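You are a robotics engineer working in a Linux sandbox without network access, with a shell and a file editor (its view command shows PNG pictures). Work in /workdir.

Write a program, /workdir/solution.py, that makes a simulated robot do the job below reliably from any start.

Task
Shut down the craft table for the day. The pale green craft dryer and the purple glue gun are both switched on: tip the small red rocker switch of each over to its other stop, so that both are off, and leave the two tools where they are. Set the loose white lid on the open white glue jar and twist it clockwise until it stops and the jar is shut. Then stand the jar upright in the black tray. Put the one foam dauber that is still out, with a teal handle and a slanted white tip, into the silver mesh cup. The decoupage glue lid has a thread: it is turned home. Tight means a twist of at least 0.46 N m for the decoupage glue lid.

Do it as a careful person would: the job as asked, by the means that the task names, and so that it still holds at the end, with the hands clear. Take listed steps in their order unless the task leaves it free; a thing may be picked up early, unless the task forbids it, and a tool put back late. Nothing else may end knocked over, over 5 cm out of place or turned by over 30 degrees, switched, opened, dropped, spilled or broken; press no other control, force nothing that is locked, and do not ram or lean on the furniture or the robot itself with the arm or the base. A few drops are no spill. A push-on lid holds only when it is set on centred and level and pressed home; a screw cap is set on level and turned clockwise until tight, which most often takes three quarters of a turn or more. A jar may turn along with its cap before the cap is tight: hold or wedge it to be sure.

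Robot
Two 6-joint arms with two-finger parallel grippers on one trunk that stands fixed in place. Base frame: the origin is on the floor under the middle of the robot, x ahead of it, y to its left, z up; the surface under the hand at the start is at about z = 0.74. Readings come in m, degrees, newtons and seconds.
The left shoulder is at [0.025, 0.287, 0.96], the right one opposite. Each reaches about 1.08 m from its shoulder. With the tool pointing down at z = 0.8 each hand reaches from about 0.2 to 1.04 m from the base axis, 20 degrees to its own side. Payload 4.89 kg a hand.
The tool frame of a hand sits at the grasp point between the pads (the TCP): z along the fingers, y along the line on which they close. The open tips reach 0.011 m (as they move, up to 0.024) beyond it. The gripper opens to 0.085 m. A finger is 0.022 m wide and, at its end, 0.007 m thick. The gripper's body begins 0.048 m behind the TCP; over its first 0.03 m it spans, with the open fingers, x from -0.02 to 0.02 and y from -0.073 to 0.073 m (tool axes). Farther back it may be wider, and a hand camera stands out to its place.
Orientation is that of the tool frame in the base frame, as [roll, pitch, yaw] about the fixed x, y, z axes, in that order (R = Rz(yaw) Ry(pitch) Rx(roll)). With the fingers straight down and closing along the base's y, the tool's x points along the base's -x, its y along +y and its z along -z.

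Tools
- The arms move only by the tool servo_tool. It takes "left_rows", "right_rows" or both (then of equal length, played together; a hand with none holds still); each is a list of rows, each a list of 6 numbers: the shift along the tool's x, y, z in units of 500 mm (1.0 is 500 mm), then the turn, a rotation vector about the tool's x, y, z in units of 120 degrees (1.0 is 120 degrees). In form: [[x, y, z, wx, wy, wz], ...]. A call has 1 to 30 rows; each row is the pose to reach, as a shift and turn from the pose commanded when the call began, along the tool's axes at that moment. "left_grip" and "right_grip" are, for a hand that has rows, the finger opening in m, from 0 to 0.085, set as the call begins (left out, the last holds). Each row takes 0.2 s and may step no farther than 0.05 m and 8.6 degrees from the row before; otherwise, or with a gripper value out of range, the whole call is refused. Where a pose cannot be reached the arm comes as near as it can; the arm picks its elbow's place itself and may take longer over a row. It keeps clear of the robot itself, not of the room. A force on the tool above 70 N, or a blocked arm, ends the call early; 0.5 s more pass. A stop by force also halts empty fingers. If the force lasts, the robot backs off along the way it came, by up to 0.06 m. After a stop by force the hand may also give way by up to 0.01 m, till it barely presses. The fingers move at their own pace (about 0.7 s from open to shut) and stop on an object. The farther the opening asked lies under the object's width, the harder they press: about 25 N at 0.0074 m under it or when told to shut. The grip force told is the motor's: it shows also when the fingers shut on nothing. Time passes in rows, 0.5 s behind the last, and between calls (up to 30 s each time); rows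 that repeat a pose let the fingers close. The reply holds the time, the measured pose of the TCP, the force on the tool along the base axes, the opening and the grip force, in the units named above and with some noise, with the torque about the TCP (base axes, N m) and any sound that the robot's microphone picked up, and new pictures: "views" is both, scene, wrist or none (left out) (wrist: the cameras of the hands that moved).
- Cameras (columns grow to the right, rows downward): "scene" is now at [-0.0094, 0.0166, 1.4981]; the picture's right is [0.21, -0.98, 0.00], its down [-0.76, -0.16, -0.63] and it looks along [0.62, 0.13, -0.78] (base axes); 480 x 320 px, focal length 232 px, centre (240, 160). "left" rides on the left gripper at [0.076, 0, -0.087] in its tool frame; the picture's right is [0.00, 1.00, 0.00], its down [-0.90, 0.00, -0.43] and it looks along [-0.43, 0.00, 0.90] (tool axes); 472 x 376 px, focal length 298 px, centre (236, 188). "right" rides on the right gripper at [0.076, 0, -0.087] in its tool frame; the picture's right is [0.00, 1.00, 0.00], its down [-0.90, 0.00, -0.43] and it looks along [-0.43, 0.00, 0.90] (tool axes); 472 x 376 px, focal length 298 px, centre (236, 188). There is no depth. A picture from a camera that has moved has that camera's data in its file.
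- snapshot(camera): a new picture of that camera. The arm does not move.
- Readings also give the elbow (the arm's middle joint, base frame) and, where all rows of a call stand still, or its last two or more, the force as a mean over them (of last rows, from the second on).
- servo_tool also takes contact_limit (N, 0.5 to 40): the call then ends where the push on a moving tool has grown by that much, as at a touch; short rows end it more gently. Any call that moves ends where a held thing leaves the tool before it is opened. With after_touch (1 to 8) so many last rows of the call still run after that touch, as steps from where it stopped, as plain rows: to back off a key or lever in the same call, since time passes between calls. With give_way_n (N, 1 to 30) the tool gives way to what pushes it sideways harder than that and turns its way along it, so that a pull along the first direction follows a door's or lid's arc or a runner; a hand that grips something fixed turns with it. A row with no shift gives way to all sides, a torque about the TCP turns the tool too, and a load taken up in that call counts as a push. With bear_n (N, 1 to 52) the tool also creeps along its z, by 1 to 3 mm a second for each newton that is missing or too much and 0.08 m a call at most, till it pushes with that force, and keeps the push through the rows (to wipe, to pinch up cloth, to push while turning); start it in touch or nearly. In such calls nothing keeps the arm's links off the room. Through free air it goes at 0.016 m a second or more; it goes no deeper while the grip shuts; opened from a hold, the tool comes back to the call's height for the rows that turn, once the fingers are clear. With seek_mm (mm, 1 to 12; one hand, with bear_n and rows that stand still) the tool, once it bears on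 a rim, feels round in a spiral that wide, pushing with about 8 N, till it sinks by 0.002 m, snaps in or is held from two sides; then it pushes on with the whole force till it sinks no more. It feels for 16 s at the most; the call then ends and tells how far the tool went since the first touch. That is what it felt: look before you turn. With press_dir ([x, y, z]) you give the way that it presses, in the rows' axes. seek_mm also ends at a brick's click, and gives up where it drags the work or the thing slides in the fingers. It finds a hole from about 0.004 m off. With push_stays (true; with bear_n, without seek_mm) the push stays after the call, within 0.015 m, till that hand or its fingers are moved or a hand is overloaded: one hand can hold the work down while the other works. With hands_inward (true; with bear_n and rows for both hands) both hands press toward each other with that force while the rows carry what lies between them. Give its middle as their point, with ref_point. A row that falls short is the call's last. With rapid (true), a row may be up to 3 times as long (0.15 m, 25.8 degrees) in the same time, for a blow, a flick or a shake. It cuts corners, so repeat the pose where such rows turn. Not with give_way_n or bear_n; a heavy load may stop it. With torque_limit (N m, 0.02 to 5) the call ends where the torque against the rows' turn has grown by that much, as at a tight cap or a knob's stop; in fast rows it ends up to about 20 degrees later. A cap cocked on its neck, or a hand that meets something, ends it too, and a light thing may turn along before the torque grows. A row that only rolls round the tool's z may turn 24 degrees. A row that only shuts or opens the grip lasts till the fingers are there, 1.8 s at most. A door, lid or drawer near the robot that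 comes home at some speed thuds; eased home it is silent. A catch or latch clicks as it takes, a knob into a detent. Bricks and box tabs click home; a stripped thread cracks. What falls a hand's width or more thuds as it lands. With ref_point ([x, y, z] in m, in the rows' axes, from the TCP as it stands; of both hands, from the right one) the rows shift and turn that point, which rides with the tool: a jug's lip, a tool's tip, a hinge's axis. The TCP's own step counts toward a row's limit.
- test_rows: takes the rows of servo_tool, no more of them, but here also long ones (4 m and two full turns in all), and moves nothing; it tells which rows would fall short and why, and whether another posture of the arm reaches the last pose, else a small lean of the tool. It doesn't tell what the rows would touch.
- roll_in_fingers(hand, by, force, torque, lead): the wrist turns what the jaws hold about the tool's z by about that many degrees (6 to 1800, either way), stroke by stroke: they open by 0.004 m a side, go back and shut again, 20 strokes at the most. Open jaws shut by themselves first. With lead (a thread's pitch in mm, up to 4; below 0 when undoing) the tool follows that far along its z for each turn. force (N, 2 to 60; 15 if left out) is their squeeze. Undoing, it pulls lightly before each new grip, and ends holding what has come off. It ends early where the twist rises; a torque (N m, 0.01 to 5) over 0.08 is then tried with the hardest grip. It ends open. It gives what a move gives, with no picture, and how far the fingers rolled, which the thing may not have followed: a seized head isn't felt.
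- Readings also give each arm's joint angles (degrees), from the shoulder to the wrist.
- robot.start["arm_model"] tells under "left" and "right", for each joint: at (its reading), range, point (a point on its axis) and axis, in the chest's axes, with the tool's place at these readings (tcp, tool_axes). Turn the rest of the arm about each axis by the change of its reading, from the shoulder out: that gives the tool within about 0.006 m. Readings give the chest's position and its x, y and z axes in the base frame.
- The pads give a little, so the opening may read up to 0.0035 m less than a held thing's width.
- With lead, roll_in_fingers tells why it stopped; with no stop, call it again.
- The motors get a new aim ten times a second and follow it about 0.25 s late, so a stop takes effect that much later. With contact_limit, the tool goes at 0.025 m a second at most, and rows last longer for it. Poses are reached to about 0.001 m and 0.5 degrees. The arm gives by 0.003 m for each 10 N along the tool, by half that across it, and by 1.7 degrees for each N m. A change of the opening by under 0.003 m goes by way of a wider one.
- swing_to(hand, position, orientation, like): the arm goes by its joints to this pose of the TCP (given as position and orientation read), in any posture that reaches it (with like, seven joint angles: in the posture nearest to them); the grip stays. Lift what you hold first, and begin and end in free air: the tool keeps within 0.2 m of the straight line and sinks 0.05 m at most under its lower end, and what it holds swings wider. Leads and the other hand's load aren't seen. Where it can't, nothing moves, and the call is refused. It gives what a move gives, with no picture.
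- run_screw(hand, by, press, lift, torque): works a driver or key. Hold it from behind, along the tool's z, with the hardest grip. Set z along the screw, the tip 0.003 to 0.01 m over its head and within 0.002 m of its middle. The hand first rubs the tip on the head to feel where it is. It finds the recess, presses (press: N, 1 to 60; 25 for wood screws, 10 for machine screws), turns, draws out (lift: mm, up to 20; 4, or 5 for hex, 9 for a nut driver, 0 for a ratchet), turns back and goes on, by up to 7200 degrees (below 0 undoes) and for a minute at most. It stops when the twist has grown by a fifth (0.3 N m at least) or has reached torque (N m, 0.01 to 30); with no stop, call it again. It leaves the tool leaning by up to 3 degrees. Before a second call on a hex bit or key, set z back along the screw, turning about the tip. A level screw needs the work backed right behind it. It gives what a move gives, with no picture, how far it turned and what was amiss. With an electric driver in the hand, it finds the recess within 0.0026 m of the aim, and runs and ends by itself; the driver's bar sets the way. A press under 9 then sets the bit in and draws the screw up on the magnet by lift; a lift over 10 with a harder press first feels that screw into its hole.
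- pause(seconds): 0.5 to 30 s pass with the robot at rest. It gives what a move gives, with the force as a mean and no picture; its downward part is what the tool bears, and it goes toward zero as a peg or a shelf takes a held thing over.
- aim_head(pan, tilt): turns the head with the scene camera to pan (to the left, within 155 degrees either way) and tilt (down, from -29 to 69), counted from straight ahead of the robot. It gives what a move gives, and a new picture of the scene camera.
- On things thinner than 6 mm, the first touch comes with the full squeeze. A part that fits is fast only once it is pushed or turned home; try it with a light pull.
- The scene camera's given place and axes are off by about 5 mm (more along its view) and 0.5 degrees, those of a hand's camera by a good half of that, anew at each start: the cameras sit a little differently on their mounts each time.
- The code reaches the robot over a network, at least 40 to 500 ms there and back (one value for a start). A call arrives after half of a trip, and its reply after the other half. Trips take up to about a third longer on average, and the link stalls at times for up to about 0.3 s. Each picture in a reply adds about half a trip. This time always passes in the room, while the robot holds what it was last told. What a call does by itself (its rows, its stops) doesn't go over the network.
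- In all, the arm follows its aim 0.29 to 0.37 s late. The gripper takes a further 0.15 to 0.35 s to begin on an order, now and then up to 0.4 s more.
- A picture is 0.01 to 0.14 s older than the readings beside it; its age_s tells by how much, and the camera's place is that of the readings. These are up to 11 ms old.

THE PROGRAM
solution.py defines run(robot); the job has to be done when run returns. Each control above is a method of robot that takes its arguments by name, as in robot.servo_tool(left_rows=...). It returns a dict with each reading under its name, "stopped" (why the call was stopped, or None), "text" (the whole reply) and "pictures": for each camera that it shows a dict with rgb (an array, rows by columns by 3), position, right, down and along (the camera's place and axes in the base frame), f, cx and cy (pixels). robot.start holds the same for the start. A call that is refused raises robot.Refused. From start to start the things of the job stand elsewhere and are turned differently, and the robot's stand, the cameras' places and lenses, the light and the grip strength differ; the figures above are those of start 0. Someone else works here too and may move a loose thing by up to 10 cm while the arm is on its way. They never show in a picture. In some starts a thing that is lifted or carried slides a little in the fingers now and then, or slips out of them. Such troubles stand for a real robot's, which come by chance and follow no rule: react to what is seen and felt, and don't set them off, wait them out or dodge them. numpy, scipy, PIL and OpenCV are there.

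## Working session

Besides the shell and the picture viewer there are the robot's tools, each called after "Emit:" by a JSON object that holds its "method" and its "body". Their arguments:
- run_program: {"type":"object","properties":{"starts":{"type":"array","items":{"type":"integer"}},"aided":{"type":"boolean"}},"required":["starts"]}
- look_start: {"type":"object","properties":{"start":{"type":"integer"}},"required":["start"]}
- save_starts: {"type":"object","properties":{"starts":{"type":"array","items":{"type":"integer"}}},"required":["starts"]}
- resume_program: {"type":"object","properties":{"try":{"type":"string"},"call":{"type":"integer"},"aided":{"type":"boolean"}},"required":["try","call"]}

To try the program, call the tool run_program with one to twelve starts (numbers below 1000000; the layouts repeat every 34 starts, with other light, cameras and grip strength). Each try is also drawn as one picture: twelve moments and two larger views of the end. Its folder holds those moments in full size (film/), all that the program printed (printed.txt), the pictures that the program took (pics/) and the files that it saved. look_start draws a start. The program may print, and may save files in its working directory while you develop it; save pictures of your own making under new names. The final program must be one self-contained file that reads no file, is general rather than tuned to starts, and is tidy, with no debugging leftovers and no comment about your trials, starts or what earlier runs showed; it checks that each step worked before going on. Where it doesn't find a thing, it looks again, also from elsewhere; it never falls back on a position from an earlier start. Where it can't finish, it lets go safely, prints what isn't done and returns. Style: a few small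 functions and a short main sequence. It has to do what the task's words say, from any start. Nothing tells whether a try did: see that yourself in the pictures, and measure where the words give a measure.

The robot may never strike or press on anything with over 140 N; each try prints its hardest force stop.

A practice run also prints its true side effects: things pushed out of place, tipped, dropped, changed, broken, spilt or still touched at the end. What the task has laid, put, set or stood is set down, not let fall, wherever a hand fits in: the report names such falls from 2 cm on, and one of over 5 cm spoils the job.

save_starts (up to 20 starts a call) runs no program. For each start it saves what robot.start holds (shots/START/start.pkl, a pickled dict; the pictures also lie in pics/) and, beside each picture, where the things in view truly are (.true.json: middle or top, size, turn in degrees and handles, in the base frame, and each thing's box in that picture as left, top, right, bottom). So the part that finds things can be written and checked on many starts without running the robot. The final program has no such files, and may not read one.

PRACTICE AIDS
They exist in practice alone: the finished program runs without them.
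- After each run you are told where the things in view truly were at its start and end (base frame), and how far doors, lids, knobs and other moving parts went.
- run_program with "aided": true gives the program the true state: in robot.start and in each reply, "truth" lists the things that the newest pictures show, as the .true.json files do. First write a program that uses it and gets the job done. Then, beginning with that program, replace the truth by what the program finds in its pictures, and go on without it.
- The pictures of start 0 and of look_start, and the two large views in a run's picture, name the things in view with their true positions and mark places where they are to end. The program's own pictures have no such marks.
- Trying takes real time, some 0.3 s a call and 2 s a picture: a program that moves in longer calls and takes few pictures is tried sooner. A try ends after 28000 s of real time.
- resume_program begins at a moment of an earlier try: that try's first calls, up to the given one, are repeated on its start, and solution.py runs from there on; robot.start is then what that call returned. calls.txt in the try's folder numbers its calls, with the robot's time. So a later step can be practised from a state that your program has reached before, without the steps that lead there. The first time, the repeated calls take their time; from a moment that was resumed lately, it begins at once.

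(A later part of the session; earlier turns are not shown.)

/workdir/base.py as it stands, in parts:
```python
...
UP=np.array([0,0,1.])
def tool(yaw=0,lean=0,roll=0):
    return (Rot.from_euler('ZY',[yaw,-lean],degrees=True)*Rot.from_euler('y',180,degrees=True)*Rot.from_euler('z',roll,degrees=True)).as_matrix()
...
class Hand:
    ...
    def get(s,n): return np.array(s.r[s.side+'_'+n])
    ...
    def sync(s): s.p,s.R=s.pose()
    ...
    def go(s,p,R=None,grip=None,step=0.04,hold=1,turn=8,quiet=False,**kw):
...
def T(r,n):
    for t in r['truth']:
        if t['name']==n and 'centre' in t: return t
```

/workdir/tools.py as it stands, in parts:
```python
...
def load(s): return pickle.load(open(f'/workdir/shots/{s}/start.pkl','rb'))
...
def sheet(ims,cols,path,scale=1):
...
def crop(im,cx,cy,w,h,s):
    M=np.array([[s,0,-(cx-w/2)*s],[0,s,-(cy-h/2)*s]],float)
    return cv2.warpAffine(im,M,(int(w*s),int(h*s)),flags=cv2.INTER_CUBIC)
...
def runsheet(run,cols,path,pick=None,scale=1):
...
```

View /workdir/v/a.png

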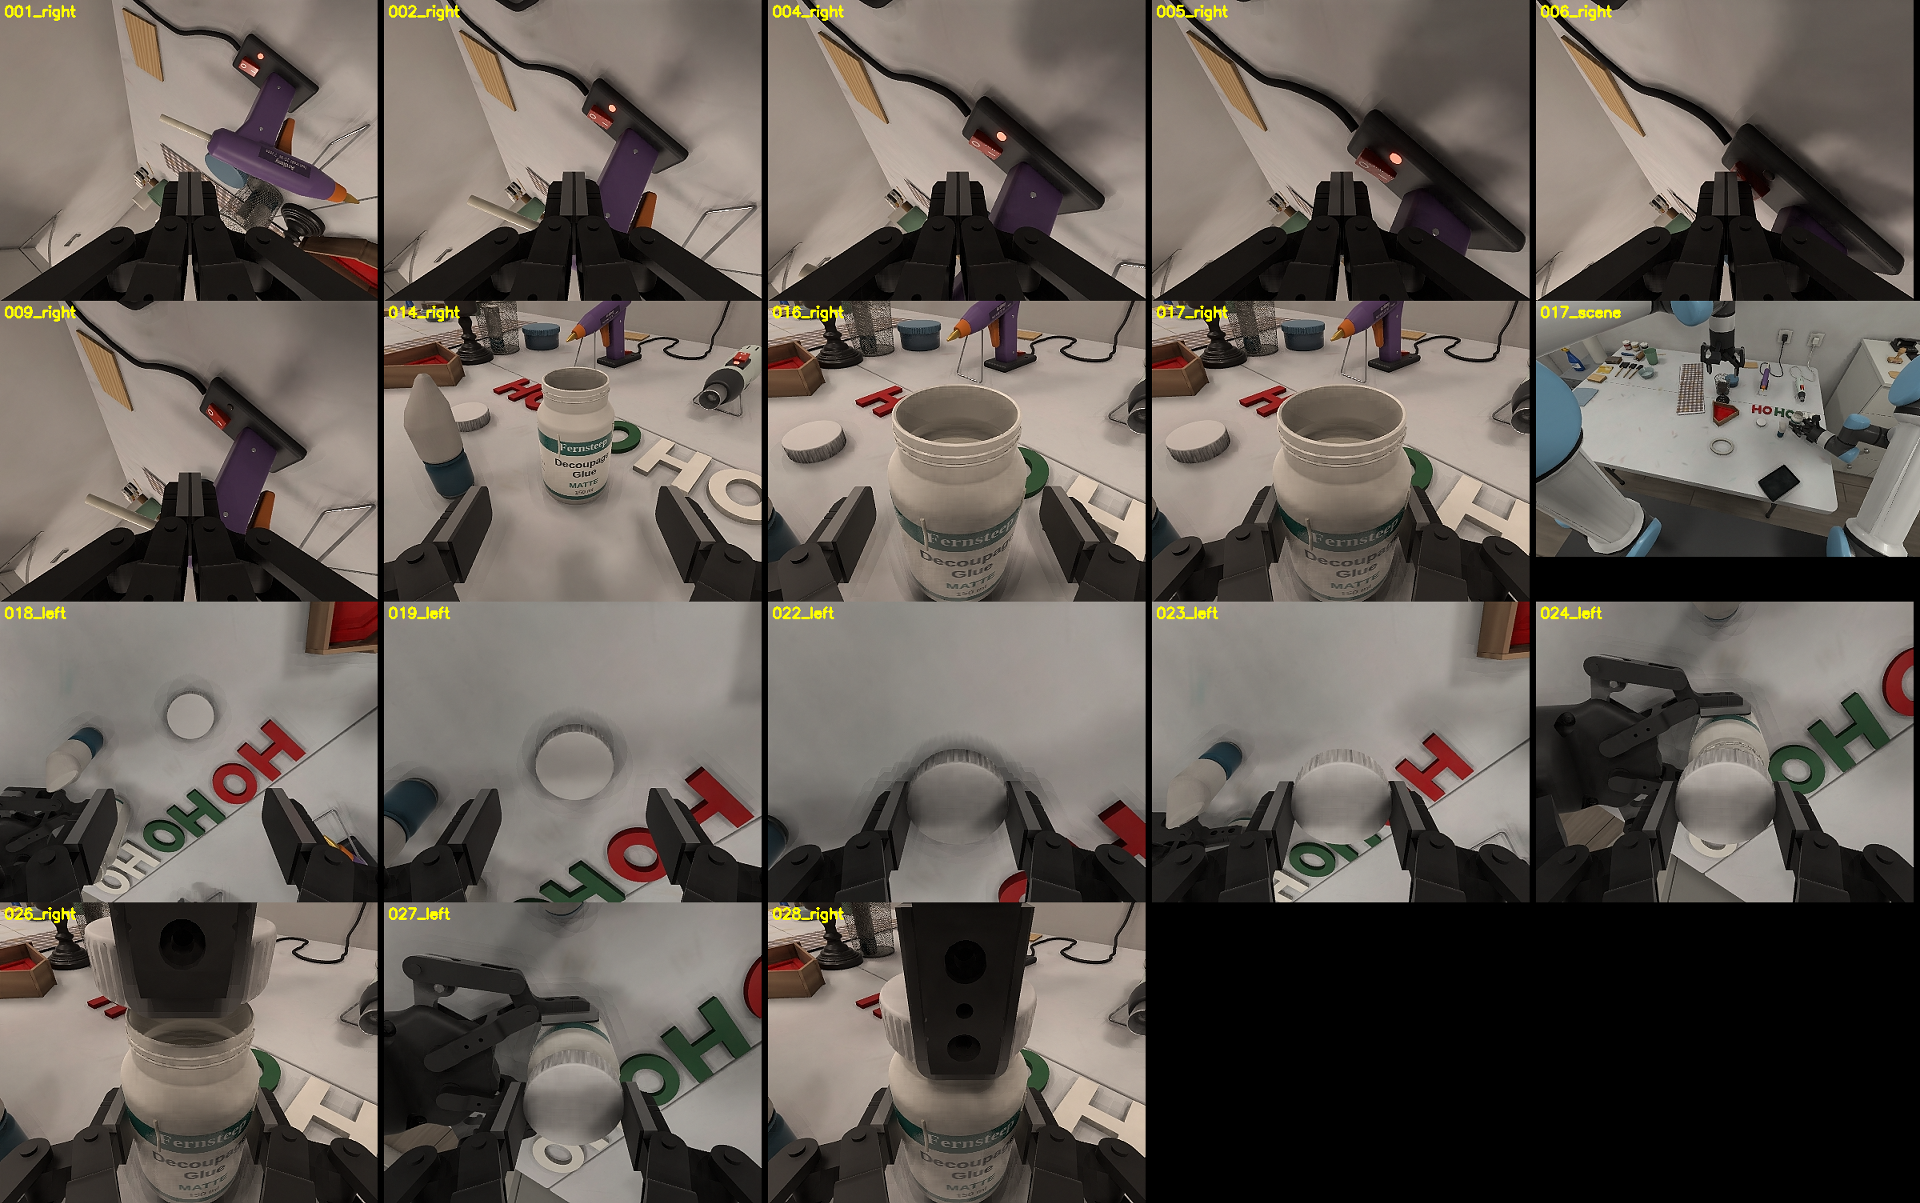

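```bash
cd /workdir; cat > exp.py <<'E'
def heard(r): return [l for l in r['text'].split('\n') if 'heard' in l]
def run(robot):
    L,Rr=Hand(robot,'left'),Hand(robot,'right')
    def show(r):
        t=T(r,'decoupage glue lid'); j=T(r,'decoupage glue jar')
        print('   z',L.get('position')[2],'yaw',L.get('orientation')[2],'lid',t and (t['centre'],t['yaw'],t['tilt']),'jar',j and j['yaw'],heard(r),'RT',r['right_ft_torque'],r['right_force'])
    show(L.go(L.p,hold=6,bear_n=5,views='wrist')); L.sync()
    rz=lambda a:Rot.from_euler('z',a,degrees=True).as_matrix()
    for s in range(5):
        for k in range(4):
            r=L.go(L.p,L.R@rz(30),hold=1,bear_n=4,torque_limit=0.3,turn=7,views='wrist')
            L.p=np.r_[L.p[:2],L.get('position')[2]+0.0]
            show(r)
            if r['stopped']: break
        if r['stopped']: break
        L.go(L.p,grip=0.062,hold=2)
        L.go(L.p,L.R@rz(-30*(k+1)),turn=20)
        L.go(L.p,grip=0,hold=3)
    print(r['text'])
    for k in range(8):
        r=L.go(L.p,L.R@rz(1),hold=2,views='wrist'); show(r)
        if abs(L.get('ft_torque')[2])>0.75: break
    robot.snapshot(camera='right')
E
cat base.py exp.py > solution.py
```

```text
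(no output)
```

Emit:
{"method": "resume_program", "body": {"try": "005_start0", "call": 22, "aided": true}}

```text
start 0: the program ran to its end; ended at 97 s after 28 calls; force stops 0; side effects: glue jar is still touched; glue jar/cap is still touched; picture: runs/006_start0/film.png
truly, at the start (base frame, m): craft dryer switch middle [0.946, -0.226, 0.801], turned to 10.0 degrees (shut -10.0, open 10.0); glue gun switch middle [1.019, -0.005, 0.753], turned to 10.0 degrees (shut -10.0, open 10.0); decoupage glue jar middle [0.677, -0.19, 0.788], turned -31.0 degrees; black drip tray top [0.344, -0.127, 0.743], turned -135.0 degrees; chisel foam dauber middle [0.599, -0.122, 0.76], turned -133.0 degrees; mesh pen cup middle [0.868, 0.239, 0.792], turned -90.0 degrees; chisel foam dauber head middle [0.602, -0.12, 0.803]; masking tape roll middle [0.47, 0.15, 0.746], turned -90.0 degrees; house-shaped wooden box middle [0.693, 0.211, 0.758], turned -130.0 degrees; red house plaque middle [0.689, 0.207, 0.749], turned -130.0 degrees; black drip tray middle [0.343, -0.126, 0.748], turned -135.0 degrees; black candle holder middle [0.788, 0.22, 0.799], turned -90.0 degrees; decoupage glue lid middle [0.66, -0.02, 0.747], turned -90.0 degrees; white h letter middle [0.76, -0.241, 0.743], turned -87.0 degrees; green o letter middle [0.76, -0.173, 0.743], turned -84.0 degrees; round foam dauber head middle [0.852, 0.228, 0.804]
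truly, at the end (base frame, m): glue gun switch middle [1.019, -0.005, 0.753], turned to -10.0 degrees (shut -10.0, open 10.0); decoupage glue jar middle [0.678, -0.191, 0.788], turned -34.0 degrees; black drip tray top [0.344, -0.127, 0.743], turned -135.0 degrees; chisel foam dauber middle [0.599, -0.122, 0.76], turned -133.0 degrees; decoupage glue lid middle [0.678, -0.191, 0.832], turned -81.0 degrees; green o letter middle [0.76, -0.173, 0.743], turned -84.0 degrees; white h letter middle [0.76, -0.241, 0.743], turned -87.0 degrees; chisel foam dauber head middle [0.602, -0.12, 0.803]; green h letter middle [0.764, -0.113, 0.743], turned -92.0 degrees; white o letter middle [0.764, -0.301, 0.743], turned -94.0 degrees; red o letter middle [0.764, -0.045, 0.743], turned -95.0 degrees; red h letter middle [0.76, 0.015, 0.743], turned -86.0 degrees; craft dryer middle [0.949, -0.225, 0.77], turned -177.0 degrees; glue gun trigger middle [0.939, -0.005, 0.802], turned to -0.0 degrees (shut 0.0, open 16.0); hot glue gun middle [0.944, -0.005, 0.803], turned 178.0 degrees; black drip tray middle [0.343, -0.126, 0.748], turned -135.0 degrees
truly, parts that move: craft dryer switch turns from -10 (shut) to 10 (open) degrees: 10 at the start, 10 to 10 on the way, 10 at the end; glue gun switch turns from -10 (shut) to 10 (open) degrees: 10 at the start, -10 to 10 on the way, -10 at the end; glue gun trigger turns from 0 (shut) to 16 (open) degrees: -0 at the start, -0 to -0 on the way, -0 at the end
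90.0, -113.5]
left_elbow: [0.3581, 0.1973, 1.1648]
right_position: [0.6741, -0.194, 0.783]
right_orientation: [-178.8, -78.0, 44.0]
right_force: [-0.5, -1.1, 0.3]
right_ft_torque: [0.03, 0.05, 0.55]
right_gripper_width: 0.0543
right_finger_force: 24.6
right_joint angles: [-9.9, 42.1, 0.0, 110.5, 42.3, -36.7, -16.3]
right_elbow: [0.3425, -0.4618, 1.2755]
left joints allow a turn about the tool's z of: [60.0, -280.0]
chest position: [0.0002, -0.0003, 0.96]
chest axes: [[1.0, 0.0, -0.0001], [0.0, 1.0, 0.0001], [0.0001, -0.0001, 1.0]]
head pan, tilt: [12.2, 51.0]
stopped in row 4 (left hand): the torque grew by the amount asked; the commanded pose is now the measured one
left [ 0.678 -0.19   0.845] err [-0.1  0.1  0. ] [0.  0.  0.8] F [-0.4  0.4 -0.2] T [ 0.02  0.01 -0.27] w 0.0501 24.6  
   z 0.845 yaw 30.5 lid ([0.677, -0.19, 0.832], -75.0, 0) jar -32.0 [] RT [-0.03, -0.01, 0.29] [1.0, 0.0, -0.2]
left [ 0.678 -0.19   0.845] err [0. 0. 0.] [0.  0.  1.3] F [ 0.4 -0.7 -0.4] T [0. 0. 0.] w 0.0501 24.5  
   z 0.845 yaw 30.0 lid ([0.677, -0.191, 0.832], -76.0, 0) jar -33.0 [] RT [0.01, 0.0, -0.01] [-0.1, 0.6, 1.0]
left [ 0.678 -0.19   0.845] err [0. 0. 0.] [0.  0.  1.7] F [-0.5  0.4  0. ] T [-0.01 -0.02  0.24] w 0.0501 24.3  
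   z 0.845 yaw 29.4 lid ([0.677, -0.191, 0.832], -76.0, 0) jar -33.0 [] RT [0.02, 0.03, -0.26] [-0.6, 0.7, 0.0]
left [ 0.678 -0.19   0.845] err [ 0.4 -0.1  0. ] [0. 0. 2.] F [-1.3  0.1  1.2] T [-0.02  0.01  0.53] w 0.0501 25.2  
   z 0.845 yaw 28.7 lid ([0.678, -0.191, 0.832], -77.0, 0) jar -34.0 [] RT [0.0, 0.02, -0.5] [0.5, 1.7, 0.6]
left [ 0.678 -0.19   0.845] err [ 0.3 -0.1  0. ] [0.  0.  2.2] F [0.1 0.3 0.3] T [-0.01  0.01  0.52] w 0.0501 25.3  
   z 0.845 yaw 27.9 lid ([0.678, -0.191, 0.832], -78.0, 0) jar -34.0 [] RT [-0.01, -0.02, -0.49] [1.5, 1.0, -0.9]
left [ 0.678 -0.19   0.845] err [ 0.3 -0.1  0. ] [0.  0.  2.1] F [-0.4 -0.4  0. ] T [0.   0.   0.56] w 0.0501 25.0  
   z 0.845 yaw 26.8 lid ([0.678, -0.191, 0.832], -79.0, 0) jar -34.0 [] RT [-0.03, 0.0, -0.55] [0.3, 0.7, 0.3]
left [ 0.678 -0.19   0.845] err [ 0.3 -0.1  0. ] [0.  0.  2.1] F [-1.   0.2 -0.2] T [ 0.01 -0.01  0.6 ] w 0.0501 25.0  
   z 0.845 yaw 25.8 lid ([0.678, -0.191, 0.832], -80.0, 0) jar -34.0 [] RT [0.01, 0.02, -0.56] [0.6, -0.9, -0.5]
left [ 0.678 -0.19   0.845] err [ 0.3 -0.2  0. ] [0.  0.  2.2] F [ 0.1 -1.7 -0.3] T [-0.01  0.01  0.61] w 0.0501 24.2  
   z 0.845 yaw 24.9 lid ([0.678, -0.191, 0.832], -81.0, 0) jar -34.0 [] RT [-0.03, 0.05, -0.62] [0.4, 0.2, 0.3]
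```

```bash
cd /workdir; grep -E '^(right|left) \[|^   z' runs/006_start0/printed.txt | head -36 | cut -c1-200 | sed 's/err.*F/F/'; python3 -c "
from tools import *
runsheet('006',3,'v/a.png',[0,-2,-1],1)"
```

```text
left [ 0.677 -0.19   0.861] F [0.4 0.2 6.4] T [ 0.09  0.08 -0.03] w 0.0503 24.7  
   z 0.8521 yaw 135.0 lid ([0.677, -0.19, 0.835], -91.0, 0) jar -32.0 [] RT [0.04, 0.03, 0.0] [-0.1, 0.6, -0.2]
left [ 0.678 -0.191  0.852] F [-0.5 -0.5  3.4] T [0.01 0.03 0.07] w 0.0503 24.5  
   z 0.8518 yaw 105.1 lid ([0.677, -0.19, 0.834], -121.0, 0) jar -32.0 [] RT [0.06, 0.03, -0.03] [-0.8, 0.0, -0.8]
left [ 0.678 -0.191  0.852] F [ 0.5 -0.6  3.9] T [0.04 0.01 0.05] w 0.0503 24.4  
   z 0.8514 yaw 75.0 lid ([0.677, -0.19, 0.834], -151.0, 0) jar -32.0 [] RT [0.04, 0.05, -0.01] [-0.1, 0.1, 0.0]
left [ 0.678 -0.191  0.851] F [-1.8 -0.2  2.8] T [0.02 0.01 0.07] w 0.0503 25.3  
   z 0.8511 yaw 45.1 lid ([0.678, -0.19, 0.834], 179.0, 0) jar -32.0 [] RT [0.06, 0.08, -0.08] [1.2, 0.1, 0.5]
left [ 0.678 -0.191  0.851] F [-0.5  0.3  5.1] T [-0.01  0.03  0.05] w 0.0503 24.7  
   z 0.8509 yaw 15.1 lid ([0.678, -0.19, 0.834], 149.0, 0) jar -32.0 [] RT [0.05, 0.04, -0.07] [1.7, -0.3, 0.6]
left [ 0.678 -0.191  0.851] F [0.3 0.2 0.6] T [ 0.05 -0.01  0.01] w 0.0625 0.1  
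left [ 0.678 -0.191  0.851] F [-0.8 -0.6  0.2] T [ 0.04  0.   -0.02] w 0.0625 0.1  
left [ 0.678 -0.191  0.851] F [ 0.  -0.1 -0.1] T [ 0.    0.02 -0.03] w 0.051 24.8  
left [ 0.678 -0.191  0.851] F [-0.1  1.1  2.9] T [0.04 0.04 0.02] w 0.051 25.1  
   z 0.8489 yaw 105.3 lid ([0.677, -0.191, 0.833], 120.0, 0) jar -32.0 [] RT [0.06, 0.04, -0.06] [-0.3, -1.3, 0.3]
left [ 0.678 -0.191  0.849] F [-1.2  0.8  3.8] T [0.01 0.   0.03] w 0.051 25.0  
   z 0.8487 yaw 75.0 lid ([0.677, -0.191, 0.833], 89.0, 0) jar -32.0 [] RT [0.06, 0.06, -0.03] [-0.3, -0.3, 0.2]
left [ 0.678 -0.191  0.849] F [1.1 1.8 3. ] T [0.05 0.   0.05] w 0.051 24.9  
   z 0.8485 yaw 45.0 lid ([0.677, -0.191, 0.833], 59.0, 0) jar -32.0 [] RT [0.07, 0.0, -0.07] [0.1, -0.6, 1.5]
left [ 0.678 -0.191  0.848] F [-0.7  1.1  3.4] T [0.05 0.05 0.05] w 0.051 24.7  
   z 0.8482 yaw 15.1 lid ([0.677, -0.191, 0.833], 29.0, 0) jar -32.0 [] RT [0.06, 0.06, -0.05] [0.3, -1.2, -0.3]
left [ 0.678 -0.191  0.848] F [ 0.2 -0.7  0.5] T [-0.01  0.01 -0.03] w 0.0617 0.1  
left [ 0.678 -0.191  0.848] F [-0.4  0.3  0.4] T [-0.01  0.    0.  ] w 0.0617 0.1  
left [ 0.678 -0.191  0.848] F [ 0.   0.  -0.3] T [-0.03 -0.01  0.02] w 0.0501 24.6  
left [ 0.678 -0.191  0.848] F [-0.8  0.2  6.3] T [-0.01  0.05  0.08] w 0.0501 24.3  
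   z 0.8455 yaw 105.0 lid ([0.677, -0.191, 0.832], -1.0, 0) jar -32.0 [] RT [0.07, 0.03, -0.07] [1.0, -0.1, 0.0]
left [ 0.678 -0.191  0.846] F [-0.5  0.   4. ] T [0.01 0.03 0.05] w 0.0501 25.2  
   z 0.8453 yaw 75.0 lid ([0.677, -0.191, 0.832], -31.0, 0) jar -32.0 [] RT [0.02, 0.04, -0.07] [2.0, -0.6, 0.9]
left [ 0.678 -0.191  0.845] F [-1.   0.3  4.2] T [0.02 0.02 0.07] w 0.0501 24.6  
   z 0.845 yaw 44.9 lid ([0.677, -0.191, 0.832], -61.0, 0) jar -32.0 [] RT [0.06, 0.05, -0.09] [0.6, -0.5, -0.6]
left [ 0.678 -0.191  0.845] F [ 1.1 -0.3  0.4] T [ 0.   -0.02 -0.52] w 0.0501 24.5 stopped in row 4 (left hand): the torque grew by the amount asked; the commande
   z 0.845 yaw 30.7 lid ([0.677, -0.191, 0.832], -75.0, 0) jar -32.0 [] RT [0.03, 0.05, 0.55] [-0.5, -1.1, 0.3]
left [ 0.678 -0.19   0.845] F [-0.4  0.4 -0.2] T [ 0.02  0.01 -0.27] w 0.0501 24.6  
   z 0.845 yaw 30.5 lid ([0.677, -0.19, 0.832], -75.0, 0) jar -32.0 [] RT [-0.03, -0.01, 0.29] [1.0, 0.0, -0.2]
left [ 0.678 -0.19   0.845] F [ 0.4 -0.7 -0.4] T [0. 0. 0.] w 0.0501 24.5  
   z 0.845 yaw 30.0 lid ([0.677, -0.191, 0.832], -76.0, 0) jar -33.0 [] RT [0.01, 0.0, -0.01] [-0.1, 0.6, 1.0]
3
```

View /workdir/v/a.png

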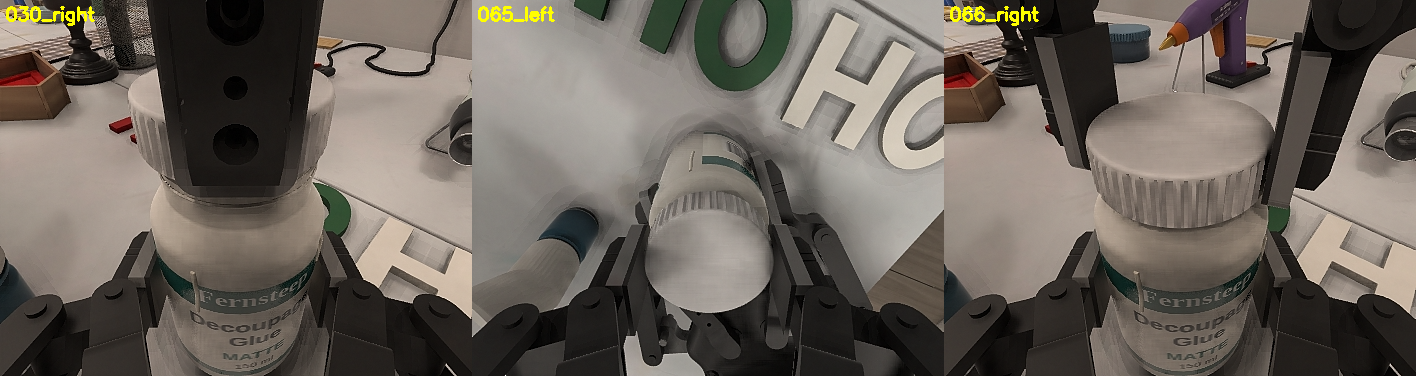

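```bash
cd /workdir; tail -2 runs/006_start0/calls.txt; cat > exp.py <<'E'
def heard(r): return [l for l in r['text'].split('\n') if 'heard' in l]
def run(robot):
    L,Rr=Hand(robot,'left'),Hand(robot,'right')
    rz=lambda a:Rot.from_euler('z',a,degrees=True).as_matrix()
    for k in range(10):
        r=L.go(L.p,L.R@rz(4),hold=1,quiet=True); print(L.get('orientation')[2],L.get('ft_torque')[2],r['right_ft_torque'][2],heard(r))
    L.go(L.p,grip=0.075,hold=3,views='wrist')
    print(T(L.r,'decoupage glue lid'),T(L.r,'decoupage glue jar'))
    L.go(L.p+0.06*UP)
    Rr.go(Rr.p,grip=0.085,hold=3)
    Rr.go(Rr.p-0.08*Rr.R[:,2]); Rr.go(Rr.p+0.25*UP); Rr.go([0.45,-0.5,1.1])
    J=np.array([0.678,-0.191,0.814]); R=tool(-130,0)
    L.go(J+0.09*UP,R,views='wrist'); L.go(J,step=0.02); L.go(J,grip=0,hold=4,views='wrist')
    L.go(J+0.13*UP,hold=4,views='wrist'); print(L.get('mean force'))
    G=np.array([0.344,-0.127,0.817]); L.go(G+0.13*UP); L.go(G+0.01*UP,views='wrist')
    L.go(G-0.01*UP,step=0.003,contact_limit=4); L.go(L.p,grip=0.075,hold=3); L.go(G+0.15*UP,views='wrist')
    D=np.array([0.599,-0.122,0.825]); R=tool(-43,0)
    L.go(D+0.12*UP,R,grip=0.06,views='wrist'); print(T(L.r,'chisel foam dauber head'))
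    L.go(D+0.05*UP,R,views='wrist')
    L.go(D,step=0.02,views='wrist')
    for g in (0.032,0.027,0.022,0.015): L.go(D,grip=g,hold=3,views='wrist' if g<0.03 else 'none')
    L.go(D+0.14*UP,views='wrist');  print(T(L.r,'chisel foam dauber'),T(L.r,'chisel foam dauber head'))
    C=np.array([0.868+0.0175,0.239-0.010,0.829]); R=tool(-30,0)
    L.go(C+0.14*UP,R,views='wrist'); print(T(L.r,'chisel foam dauber'))
    L.go(C+0.07*UP,R,step=0.01,contact_limit=3,views='wrist')
    L.go(C-0.003*UP,R,step=0.005,contact_limit=3,views='wrist'); print(T(L.r,'chisel foam dauber'))
    L.go(L.p,grip=0.036,hold=3,views='wrist')
    L.go(C+0.10*UP,R,step=0.02,views='wrist'); print(T(L.r,'chisel foam dauber'))
E
cat base.py exp.py > solution.py
```

```text
49 96.5 s servo_tool
50 96.7 s snapshot
```

Emit:
{"method": "resume_program", "body": {"try": "006_start0", "call": 50, "aided": true}}

```text
start 0: the program ran to its end; ended at 174 s after 38 calls; force stops 0; side effects: none; picture: runs/007_start0/film.png
truly, at the start (base frame, m): craft dryer switch middle [0.946, -0.226, 0.801], turned to 10.0 degrees (shut -10.0, open 10.0); glue gun switch middle [1.019, -0.005, 0.753], turned to 10.0 degrees (shut -10.0, open 10.0); decoupage glue jar middle [0.677, -0.19, 0.788], turned -31.0 degrees; black drip tray top [0.344, -0.127, 0.743], turned -135.0 degrees; chisel foam dauber middle [0.599, -0.122, 0.76], turned -133.0 degrees; mesh pen cup middle [0.868, 0.239, 0.792], turned -90.0 degrees; chisel foam dauber head middle [0.602, -0.12, 0.803]; masking tape roll middle [0.47, 0.15, 0.746], turned -90.0 degrees; house-shaped wooden box middle [0.693, 0.211, 0.758], turned -130.0 degrees; red house plaque middle [0.689, 0.207, 0.749], turned -130.0 degrees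; black drip tray middle [0.343, -0.126, 0.748], turned -135.0 degrees; black candle holder middle [0.788, 0.22, 0.799], turned -90.0 degrees; decoupage glue lid middle [0.66, -0.02, 0.747], turned -90.0 degrees; white h letter middle [0.76, -0.241, 0.743], turned -87.0 degrees; green o letter middle [0.76, -0.173, 0.743], turned -84.0 degrees; round foam dauber head middle [0.852, 0.228, 0.804]
truly, at the end (base frame, m): craft dryer switch middle [0.946, -0.226, 0.801], turned to 10.0 degrees (shut -10.0, open 10.0); glue gun switch middle [1.019, -0.005, 0.753], turned to -10.0 degrees (shut -10.0, open 10.0); decoupage glue jar middle [0.343, -0.124, 0.792], turned -57.0 degrees; chisel foam dauber middle [0.886, 0.232, 0.764], turned -119.0 degrees; mesh pen cup middle [0.868, 0.239, 0.792], turned -90.0 degrees; chisel foam dauber head middle [0.887, 0.235, 0.807]; round foam dauber head middle [0.852, 0.228, 0.804]; short foam dauber head middle [0.867, 0.258, 0.793]; paste tub lid middle [0.957, 0.2, 0.779], turned 60.0 degrees; black candle holder middle [0.788, 0.22, 0.799], turned -90.0 degrees; round foam dauber middle [0.852, 0.228, 0.759], turned -90.0 degrees; short foam dauber middle [0.867, 0.258, 0.758], turned -90.0 degrees; blue paste tub middle [0.957, 0.2, 0.761], turned 60.0 degrees; house-shaped wooden box middle [0.693, 0.211, 0.758], turned -130.0 degrees; glue gun trigger middle [0.939, -0.005, 0.802], turned to -0.0 degrees (shut 0.0, open 16.0); glue stick in the gun middle [1.005, -0.008, 0.858], slid to 0.0 (shut 0.0, open 0.048)
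truly, parts that move: craft dryer switch turns from -10 (shut) to 10 (open) degrees: 10 at the start, 10 to 10 on the way, 10 at the end; glue gun switch turns from -10 (shut) to 10 (open) degrees: 10 at the start, -10 to 10 on the way, -10 at the end; glue gun trigger turns from 0 (shut) to 16 (open) degrees: -0 at the start, -0 to -0 on the way, -0 at the end; glue stick in the gun slides from 0 (shut) to 48 (open) mm: 0 at the start, 0 to 0 on the way, 0 at the end
 [0.3 0.1 0.5] [0.2 0.1 0.1] F [ 0.5 -0.1  0.6] T [ 0.   -0.01  0.01] w 0.0608 0.0  
{'name': 'chisel foam dauber head', 'centre': [0.602, -0.12, 0.803], 'corners': [[0.612, -0.13, 0.799], [0.611, -0.102, 0.829], [0.587, -0.112, 0.793], [0.592, -0.136, 0.804]], 'top_z': 0.838}
left [ 0.599 -0.122  0.875] err [ 0.8 -1.2  1.8] [ 0.1  0.  -0. ] F [-0.1 -0.3  0.5] T [-0.01 -0.02  0.04] w 0.0608 0.0  
left [ 0.599 -0.122  0.825] err [0.1 1.2 1.1] [ 0.1  0.  -0. ] F [-0.2  0.3  0.3] T [-0.01 -0.01  0.  ] w 0.0608 0.1  
left [ 0.599 -0.122  0.825] err [0.  1.2 1.2] [ 0.1  0.  -0. ] F [ 0.5 -0.4  0.6] T [-0.01  0.01  0.02] w 0.0319 0.1  
left [ 0.599 -0.122  0.825] err [0.  1.1 1.3] [ 0.1  0.  -0. ] F [-0.6 -0.2 -0.1] T [-0.04  0.03  0.02] w 0.0265 1.5  
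left [ 0.599 -0.122  0.825] err [0.  1.1 1.4] [ 0.1  0.  -0. ] F [-0.4  0.2  0.1] T [ 0.03 -0.01  0.02] w 0.0216 2.5  
left [ 0.599 -0.122  0.825] err [0.  1.  1.4] [ 0.1  0.1 -0. ] F [ 0.3 -0.5  1.3] T [-0.03  0.02 -0.01] w 0.016 4.8  
left [ 0.599 -0.122  0.965] err [-0.2  1.7 -0.4] [ 0.1  0.1 -0. ] F [-0.7  0.4 -0.5] T [-0.02  0.    0.04] w 0.016 5.5  
{'name': 'chisel foam dauber', 'centre': [0.601, -0.119, 0.897], 'size': [0.031, 0.031, 0.04], 'yaw': -133.0, 'tilt': 3, 'foot_top_z': [0.876, 0.918]} {'name': 'chisel foam dauber head', 'centre': [0.601, -0.12, 0.941], 'corners': [[0.613, -0.115, 0.929], [0.591, -0.108, 0.924], [0.587, -0.128, 0.93], [0.611, -0.132, 0.941]], 'top_z': 0.977}
left [0.886 0.229 0.969] err [-1.7  0.5  0. ] [ 0.1 -0.5  0.3] F [-0.5 -0.3 -0.4] T [ 0.01  0.01 -0.02] w 0.016 5.8  
{'name': 'chisel foam dauber', 'centre': [0.886, 0.231, 0.901], 'size': [0.031, 0.031, 0.04], 'yaw': -119.0, 'tilt': 4, 'foot_top_z': [0.88, 0.922]}
left [0.886 0.229 0.899] err [-2.8  1.6  3.2] [ 0.1 -0.5  0.3] F [-0.6 -0.1 -0.2] T [-0.03  0.01 -0.02] w 0.016 5.0  
left [0.886 0.229 0.826] err [-2.   1.2  2.3] [ 0.1 -0.5  0.3] F [-0.1 -0.4  1.7] T [ 0.02  0.01 -0.05] w 0.016 5.5  
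{'name': 'chisel foam dauber', 'centre': [0.886, 0.233, 0.764], 'size': [0.031, 0.031, 0.04], 'yaw': -120.0, 'tilt': 1, 'foot_top_z': [0.744, 0.784]}
left [0.886 0.229 0.826] err [-1.7  1.3  1.4] [ 0.1 -0.   0.3] F [ 0.   0.1 -0.6] T [-0.02  0.    0.01] w 0.0362 0.0  
left [0.886 0.229 0.929] err [-1.9  1.8  1.7] [ 0.1 -0.   0.3] F [ 0.4  0.1 -0.1] T [ 0.03 -0.01  0.02] w 0.0362 0.1  
{'name': 'chisel foam dauber', 'centre': [0.886, 0.232, 0.764], 'size': [0.031, 0.031, 0.04], 'yaw': -119.0, 'tilt': 0, 'foot_top_z': [0.744, 0.784]}
```

```bash
cd /workdir; head -27 runs/007_start0/printed.txt | cut -c1-330 | sed 's/err.*F/F/'; python3 -c "
from tools import *
runsheet('007',5,'v/a.png',[1,2,3,4,5,6,7,8,11,12,13,14,15,16,17],0.75)"
```

```text
20.7 0.67 -0.68 []
16.8 0.79 -0.79 []
12.9 0.83 -0.85 []
9.0 0.84 -0.81 []
5.3 1.0 -0.97 []
0.7 0.69 -0.7 []
-3.4 0.64 -0.59 []
-7.6 0.63 -0.66 []
-11.9 0.55 -0.52 []
-15.9 0.41 -0.4 []
left [ 0.678 -0.191  0.845] F [-0.1 -0.7 -0.4] T [ 0.   -0.03  0.  ] w 0.0749 0.0  
{'name': 'decoupage glue lid', 'centre': [0.675, -0.193, 0.832], 'size': [0.051, 0.05, 0.015], 'yaw': -116.0, 'tilt': 0, 'foot_top_z': [0.824, 0.839]} {'name': 'decoupage glue jar', 'centre': [0.675, -0.193, 0.788], 'size': [0.056, 0.056, 0.096], 'yaw': -57.0, 'tilt': 0, 'foot_top_z': [0.74, 0.836]}
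left [ 0.678 -0.191  0.905] F [-0.5 -1.1  0.5] T [0.02 0.   0.  ] w 0.0749 0.1  
right [ 0.674 -0.194  0.783] F [0.  0.6 0.2] T [0.02 0.02 0.01] w 0.0849 0.1  
right [ 0.617 -0.248  0.8  ] F [ 0.4 -0.5  0. ] T [ 0.   -0.03  0.  ] w 0.0849 0.0  
right [ 0.617 -0.248  1.05 ] F [ 0.1 -0.5 -0.5] T [-0.02 -0.02 -0.02] w 0.0849 0.0  
right [ 0.45 -0.5   1.1 ] F [-0.6  0.1  0.1] T [-0.02  0.02 -0.01] w 0.0849 0.0  
left [ 0.678 -0.191  0.904] F [-1.2  0.2  0.7] T [-0.03 -0.03  0.01] w 0.0749 0.2  
left [ 0.678 -0.191  0.814] F [-0.5 -0.4 -0.5] T [ 0.   -0.01  0.01] w 0.0749 0.0  
left [ 0.678 -0.191  0.814] F [ 0.1 -0.3 -0.3] T [0.03 0.01 0.02] w 0.055 24.9  
left [ 0.678 -0.191  0.944] F [-0.1  0.5 -2.5] T [-0.03 -0.01  0.  ] w 0.055 24.4  
[ 0.05  0.27 -1.16]
left [ 0.344 -0.127  0.947] F [ 0.5  0.7 -2. ] T [ 0.02 -0.01 -0.02] w 0.055 25.0  
left [ 0.344 -0.127  0.827] F [ 0.5 -0.3 -2.6] T [ 0.01 -0.02  0.02] w 0.055 24.5  
left [ 0.344 -0.127  0.807] F [-0.5  0.2  1.5] T [0.01 0.05 0.05] w 0.055 25.4 stopped in row 5 (left hand): the force on the tool changed by as much as was asked; the commanded pose now lies on the row's line, as far along as the tool got 
left [ 0.345 -0.121  0.819] F [-0.1  0.4  0.4] T [-0.03 -0.01  0.  ] w 0.0755 0.1  
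left [ 0.344 -0.127  0.967] F [-0.3  0.4  0.6] T [-0.04  0.03  0.02] w 0.0755 0.0  
15
```

View /workdir/v/a.png

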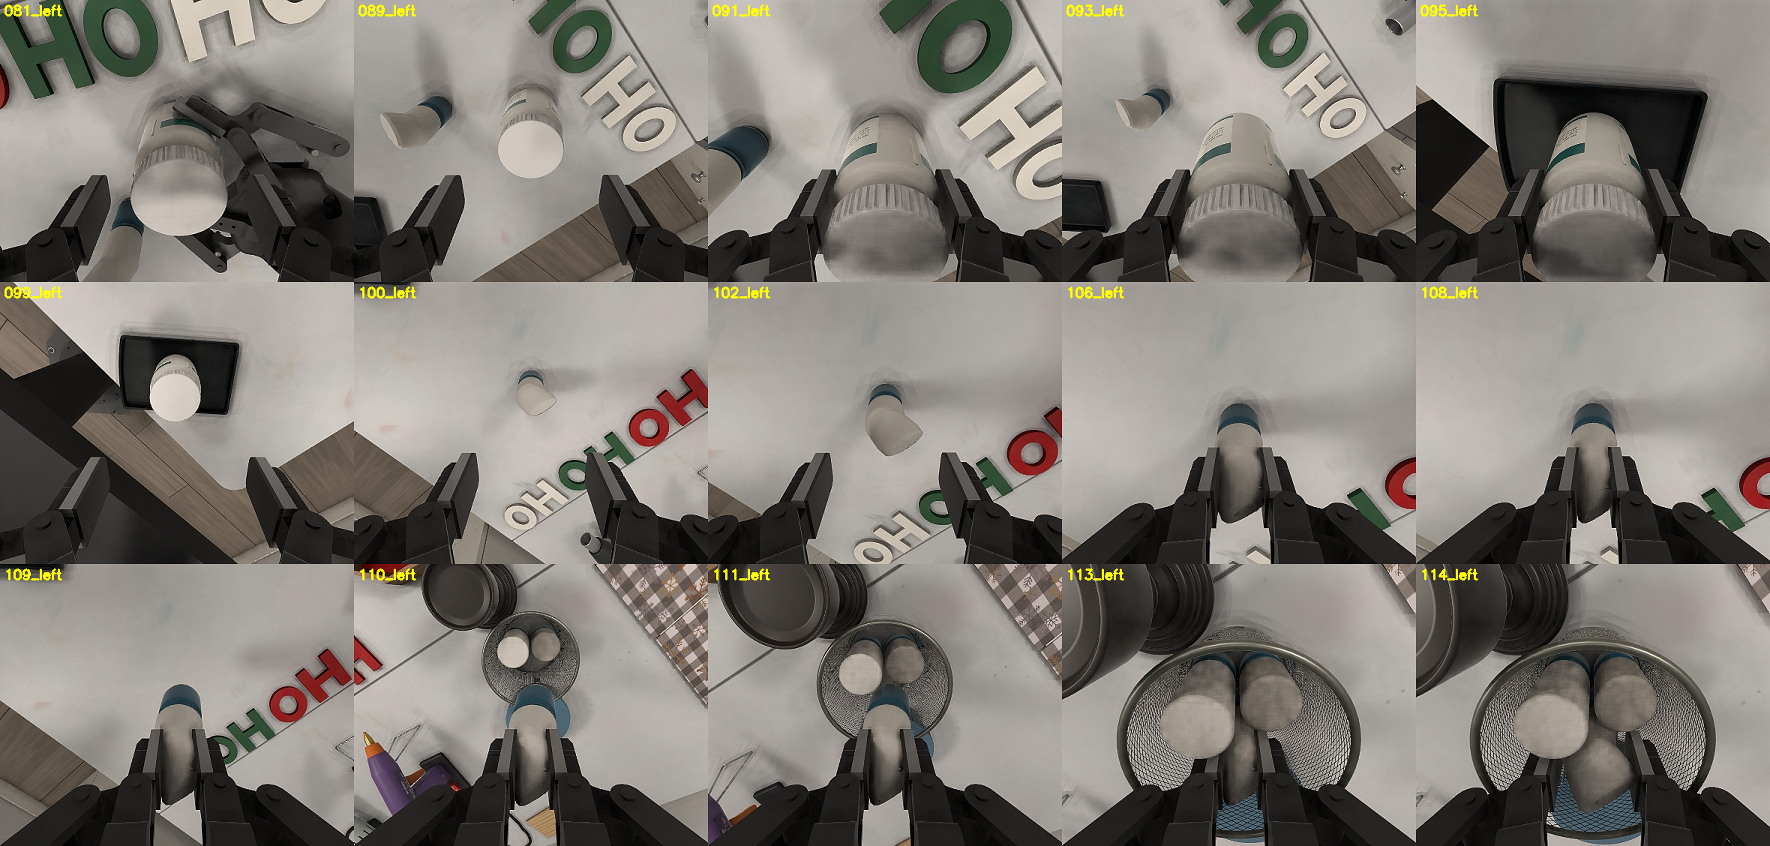

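```bash
cd /workdir; grep -n "0.807\]" runs/007_start0/printed.txt | cut -c1-150; grep "0.827\]" runs/007_start0/printed.txt | cut -c1-150; cat > exp.py <<'E'
def both(robot,hands,poses,**kw):
    plan=[]
    for h,(p,R) in zip(hands,poses):
        plan.append((h.R.T@(np.array(p)-h.p),Rot.from_matrix(h.R.T@R).as_rotvec(degrees=True)))
    n=int(max(max(np.linalg.norm(d)/0.04,np.linalg.norm(w)/8) for d,w in plan))+1
    for h,(d,w),(p,R) in zip(hands,plan,poses):
        kw[h.side+'_rows']=[list(d*min(k/n,1)/0.5)+list(w*min(k/n,1)/120) for k in range(1,n+2)]
        h.p,h.R=np.array(p),R
    return robot.servo_tool(**kw)
def run(robot):
    H=Hand(robot,'left'),Hand(robot,'right')
    out=[]
    for poses in [(([0.42,0.12,1.08],tool(0,-10)),([0.42,-0.25,1.08],tool(0,-10))),
                  (([0.62,0.12,1.05],tool(-20,-5)),([0.62,-0.3,1.05],tool(20,-5))),
                  (([0.85,0.25,1.05],tool(-10,10)),([0.85,-0.15,1.03],tool(10,10)))]:
        r=both(robot,H,poses,views='wrist'); out.append(r)
    pickle.dump(out,open('survey.pkl','wb'))
E
cat base.py exp.py > solution.py; python3 -c "
from tools import *
ims=[]
for s in range(6):
    for c in ('left','right'):
        im=load(s)['pictures'][c]['rgb']
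        ims.append(np.hstack([crop(im,115,255,60,70,2.5),crop(im,357,255,60,70,2.5)]))
sheet(ims,6,'v/a.png')"
```

```text
25:left [ 0.344 -0.127  0.807] err [ 1.1  6.  11.8] [-0.1  0.2 -1.2] F [-0.5  0.2  1.5] T [0.01 0.05 0.05] w 0.055 25.4 stopped in row 5 (left hand): 
left [ 0.344 -0.127  0.827] err [1.  6.  0.1] [-0.2  0.1 -1.2] F [ 0.5 -0.3 -2.6] T [ 0.01 -0.02  0.02] w 0.055 24.5  
```

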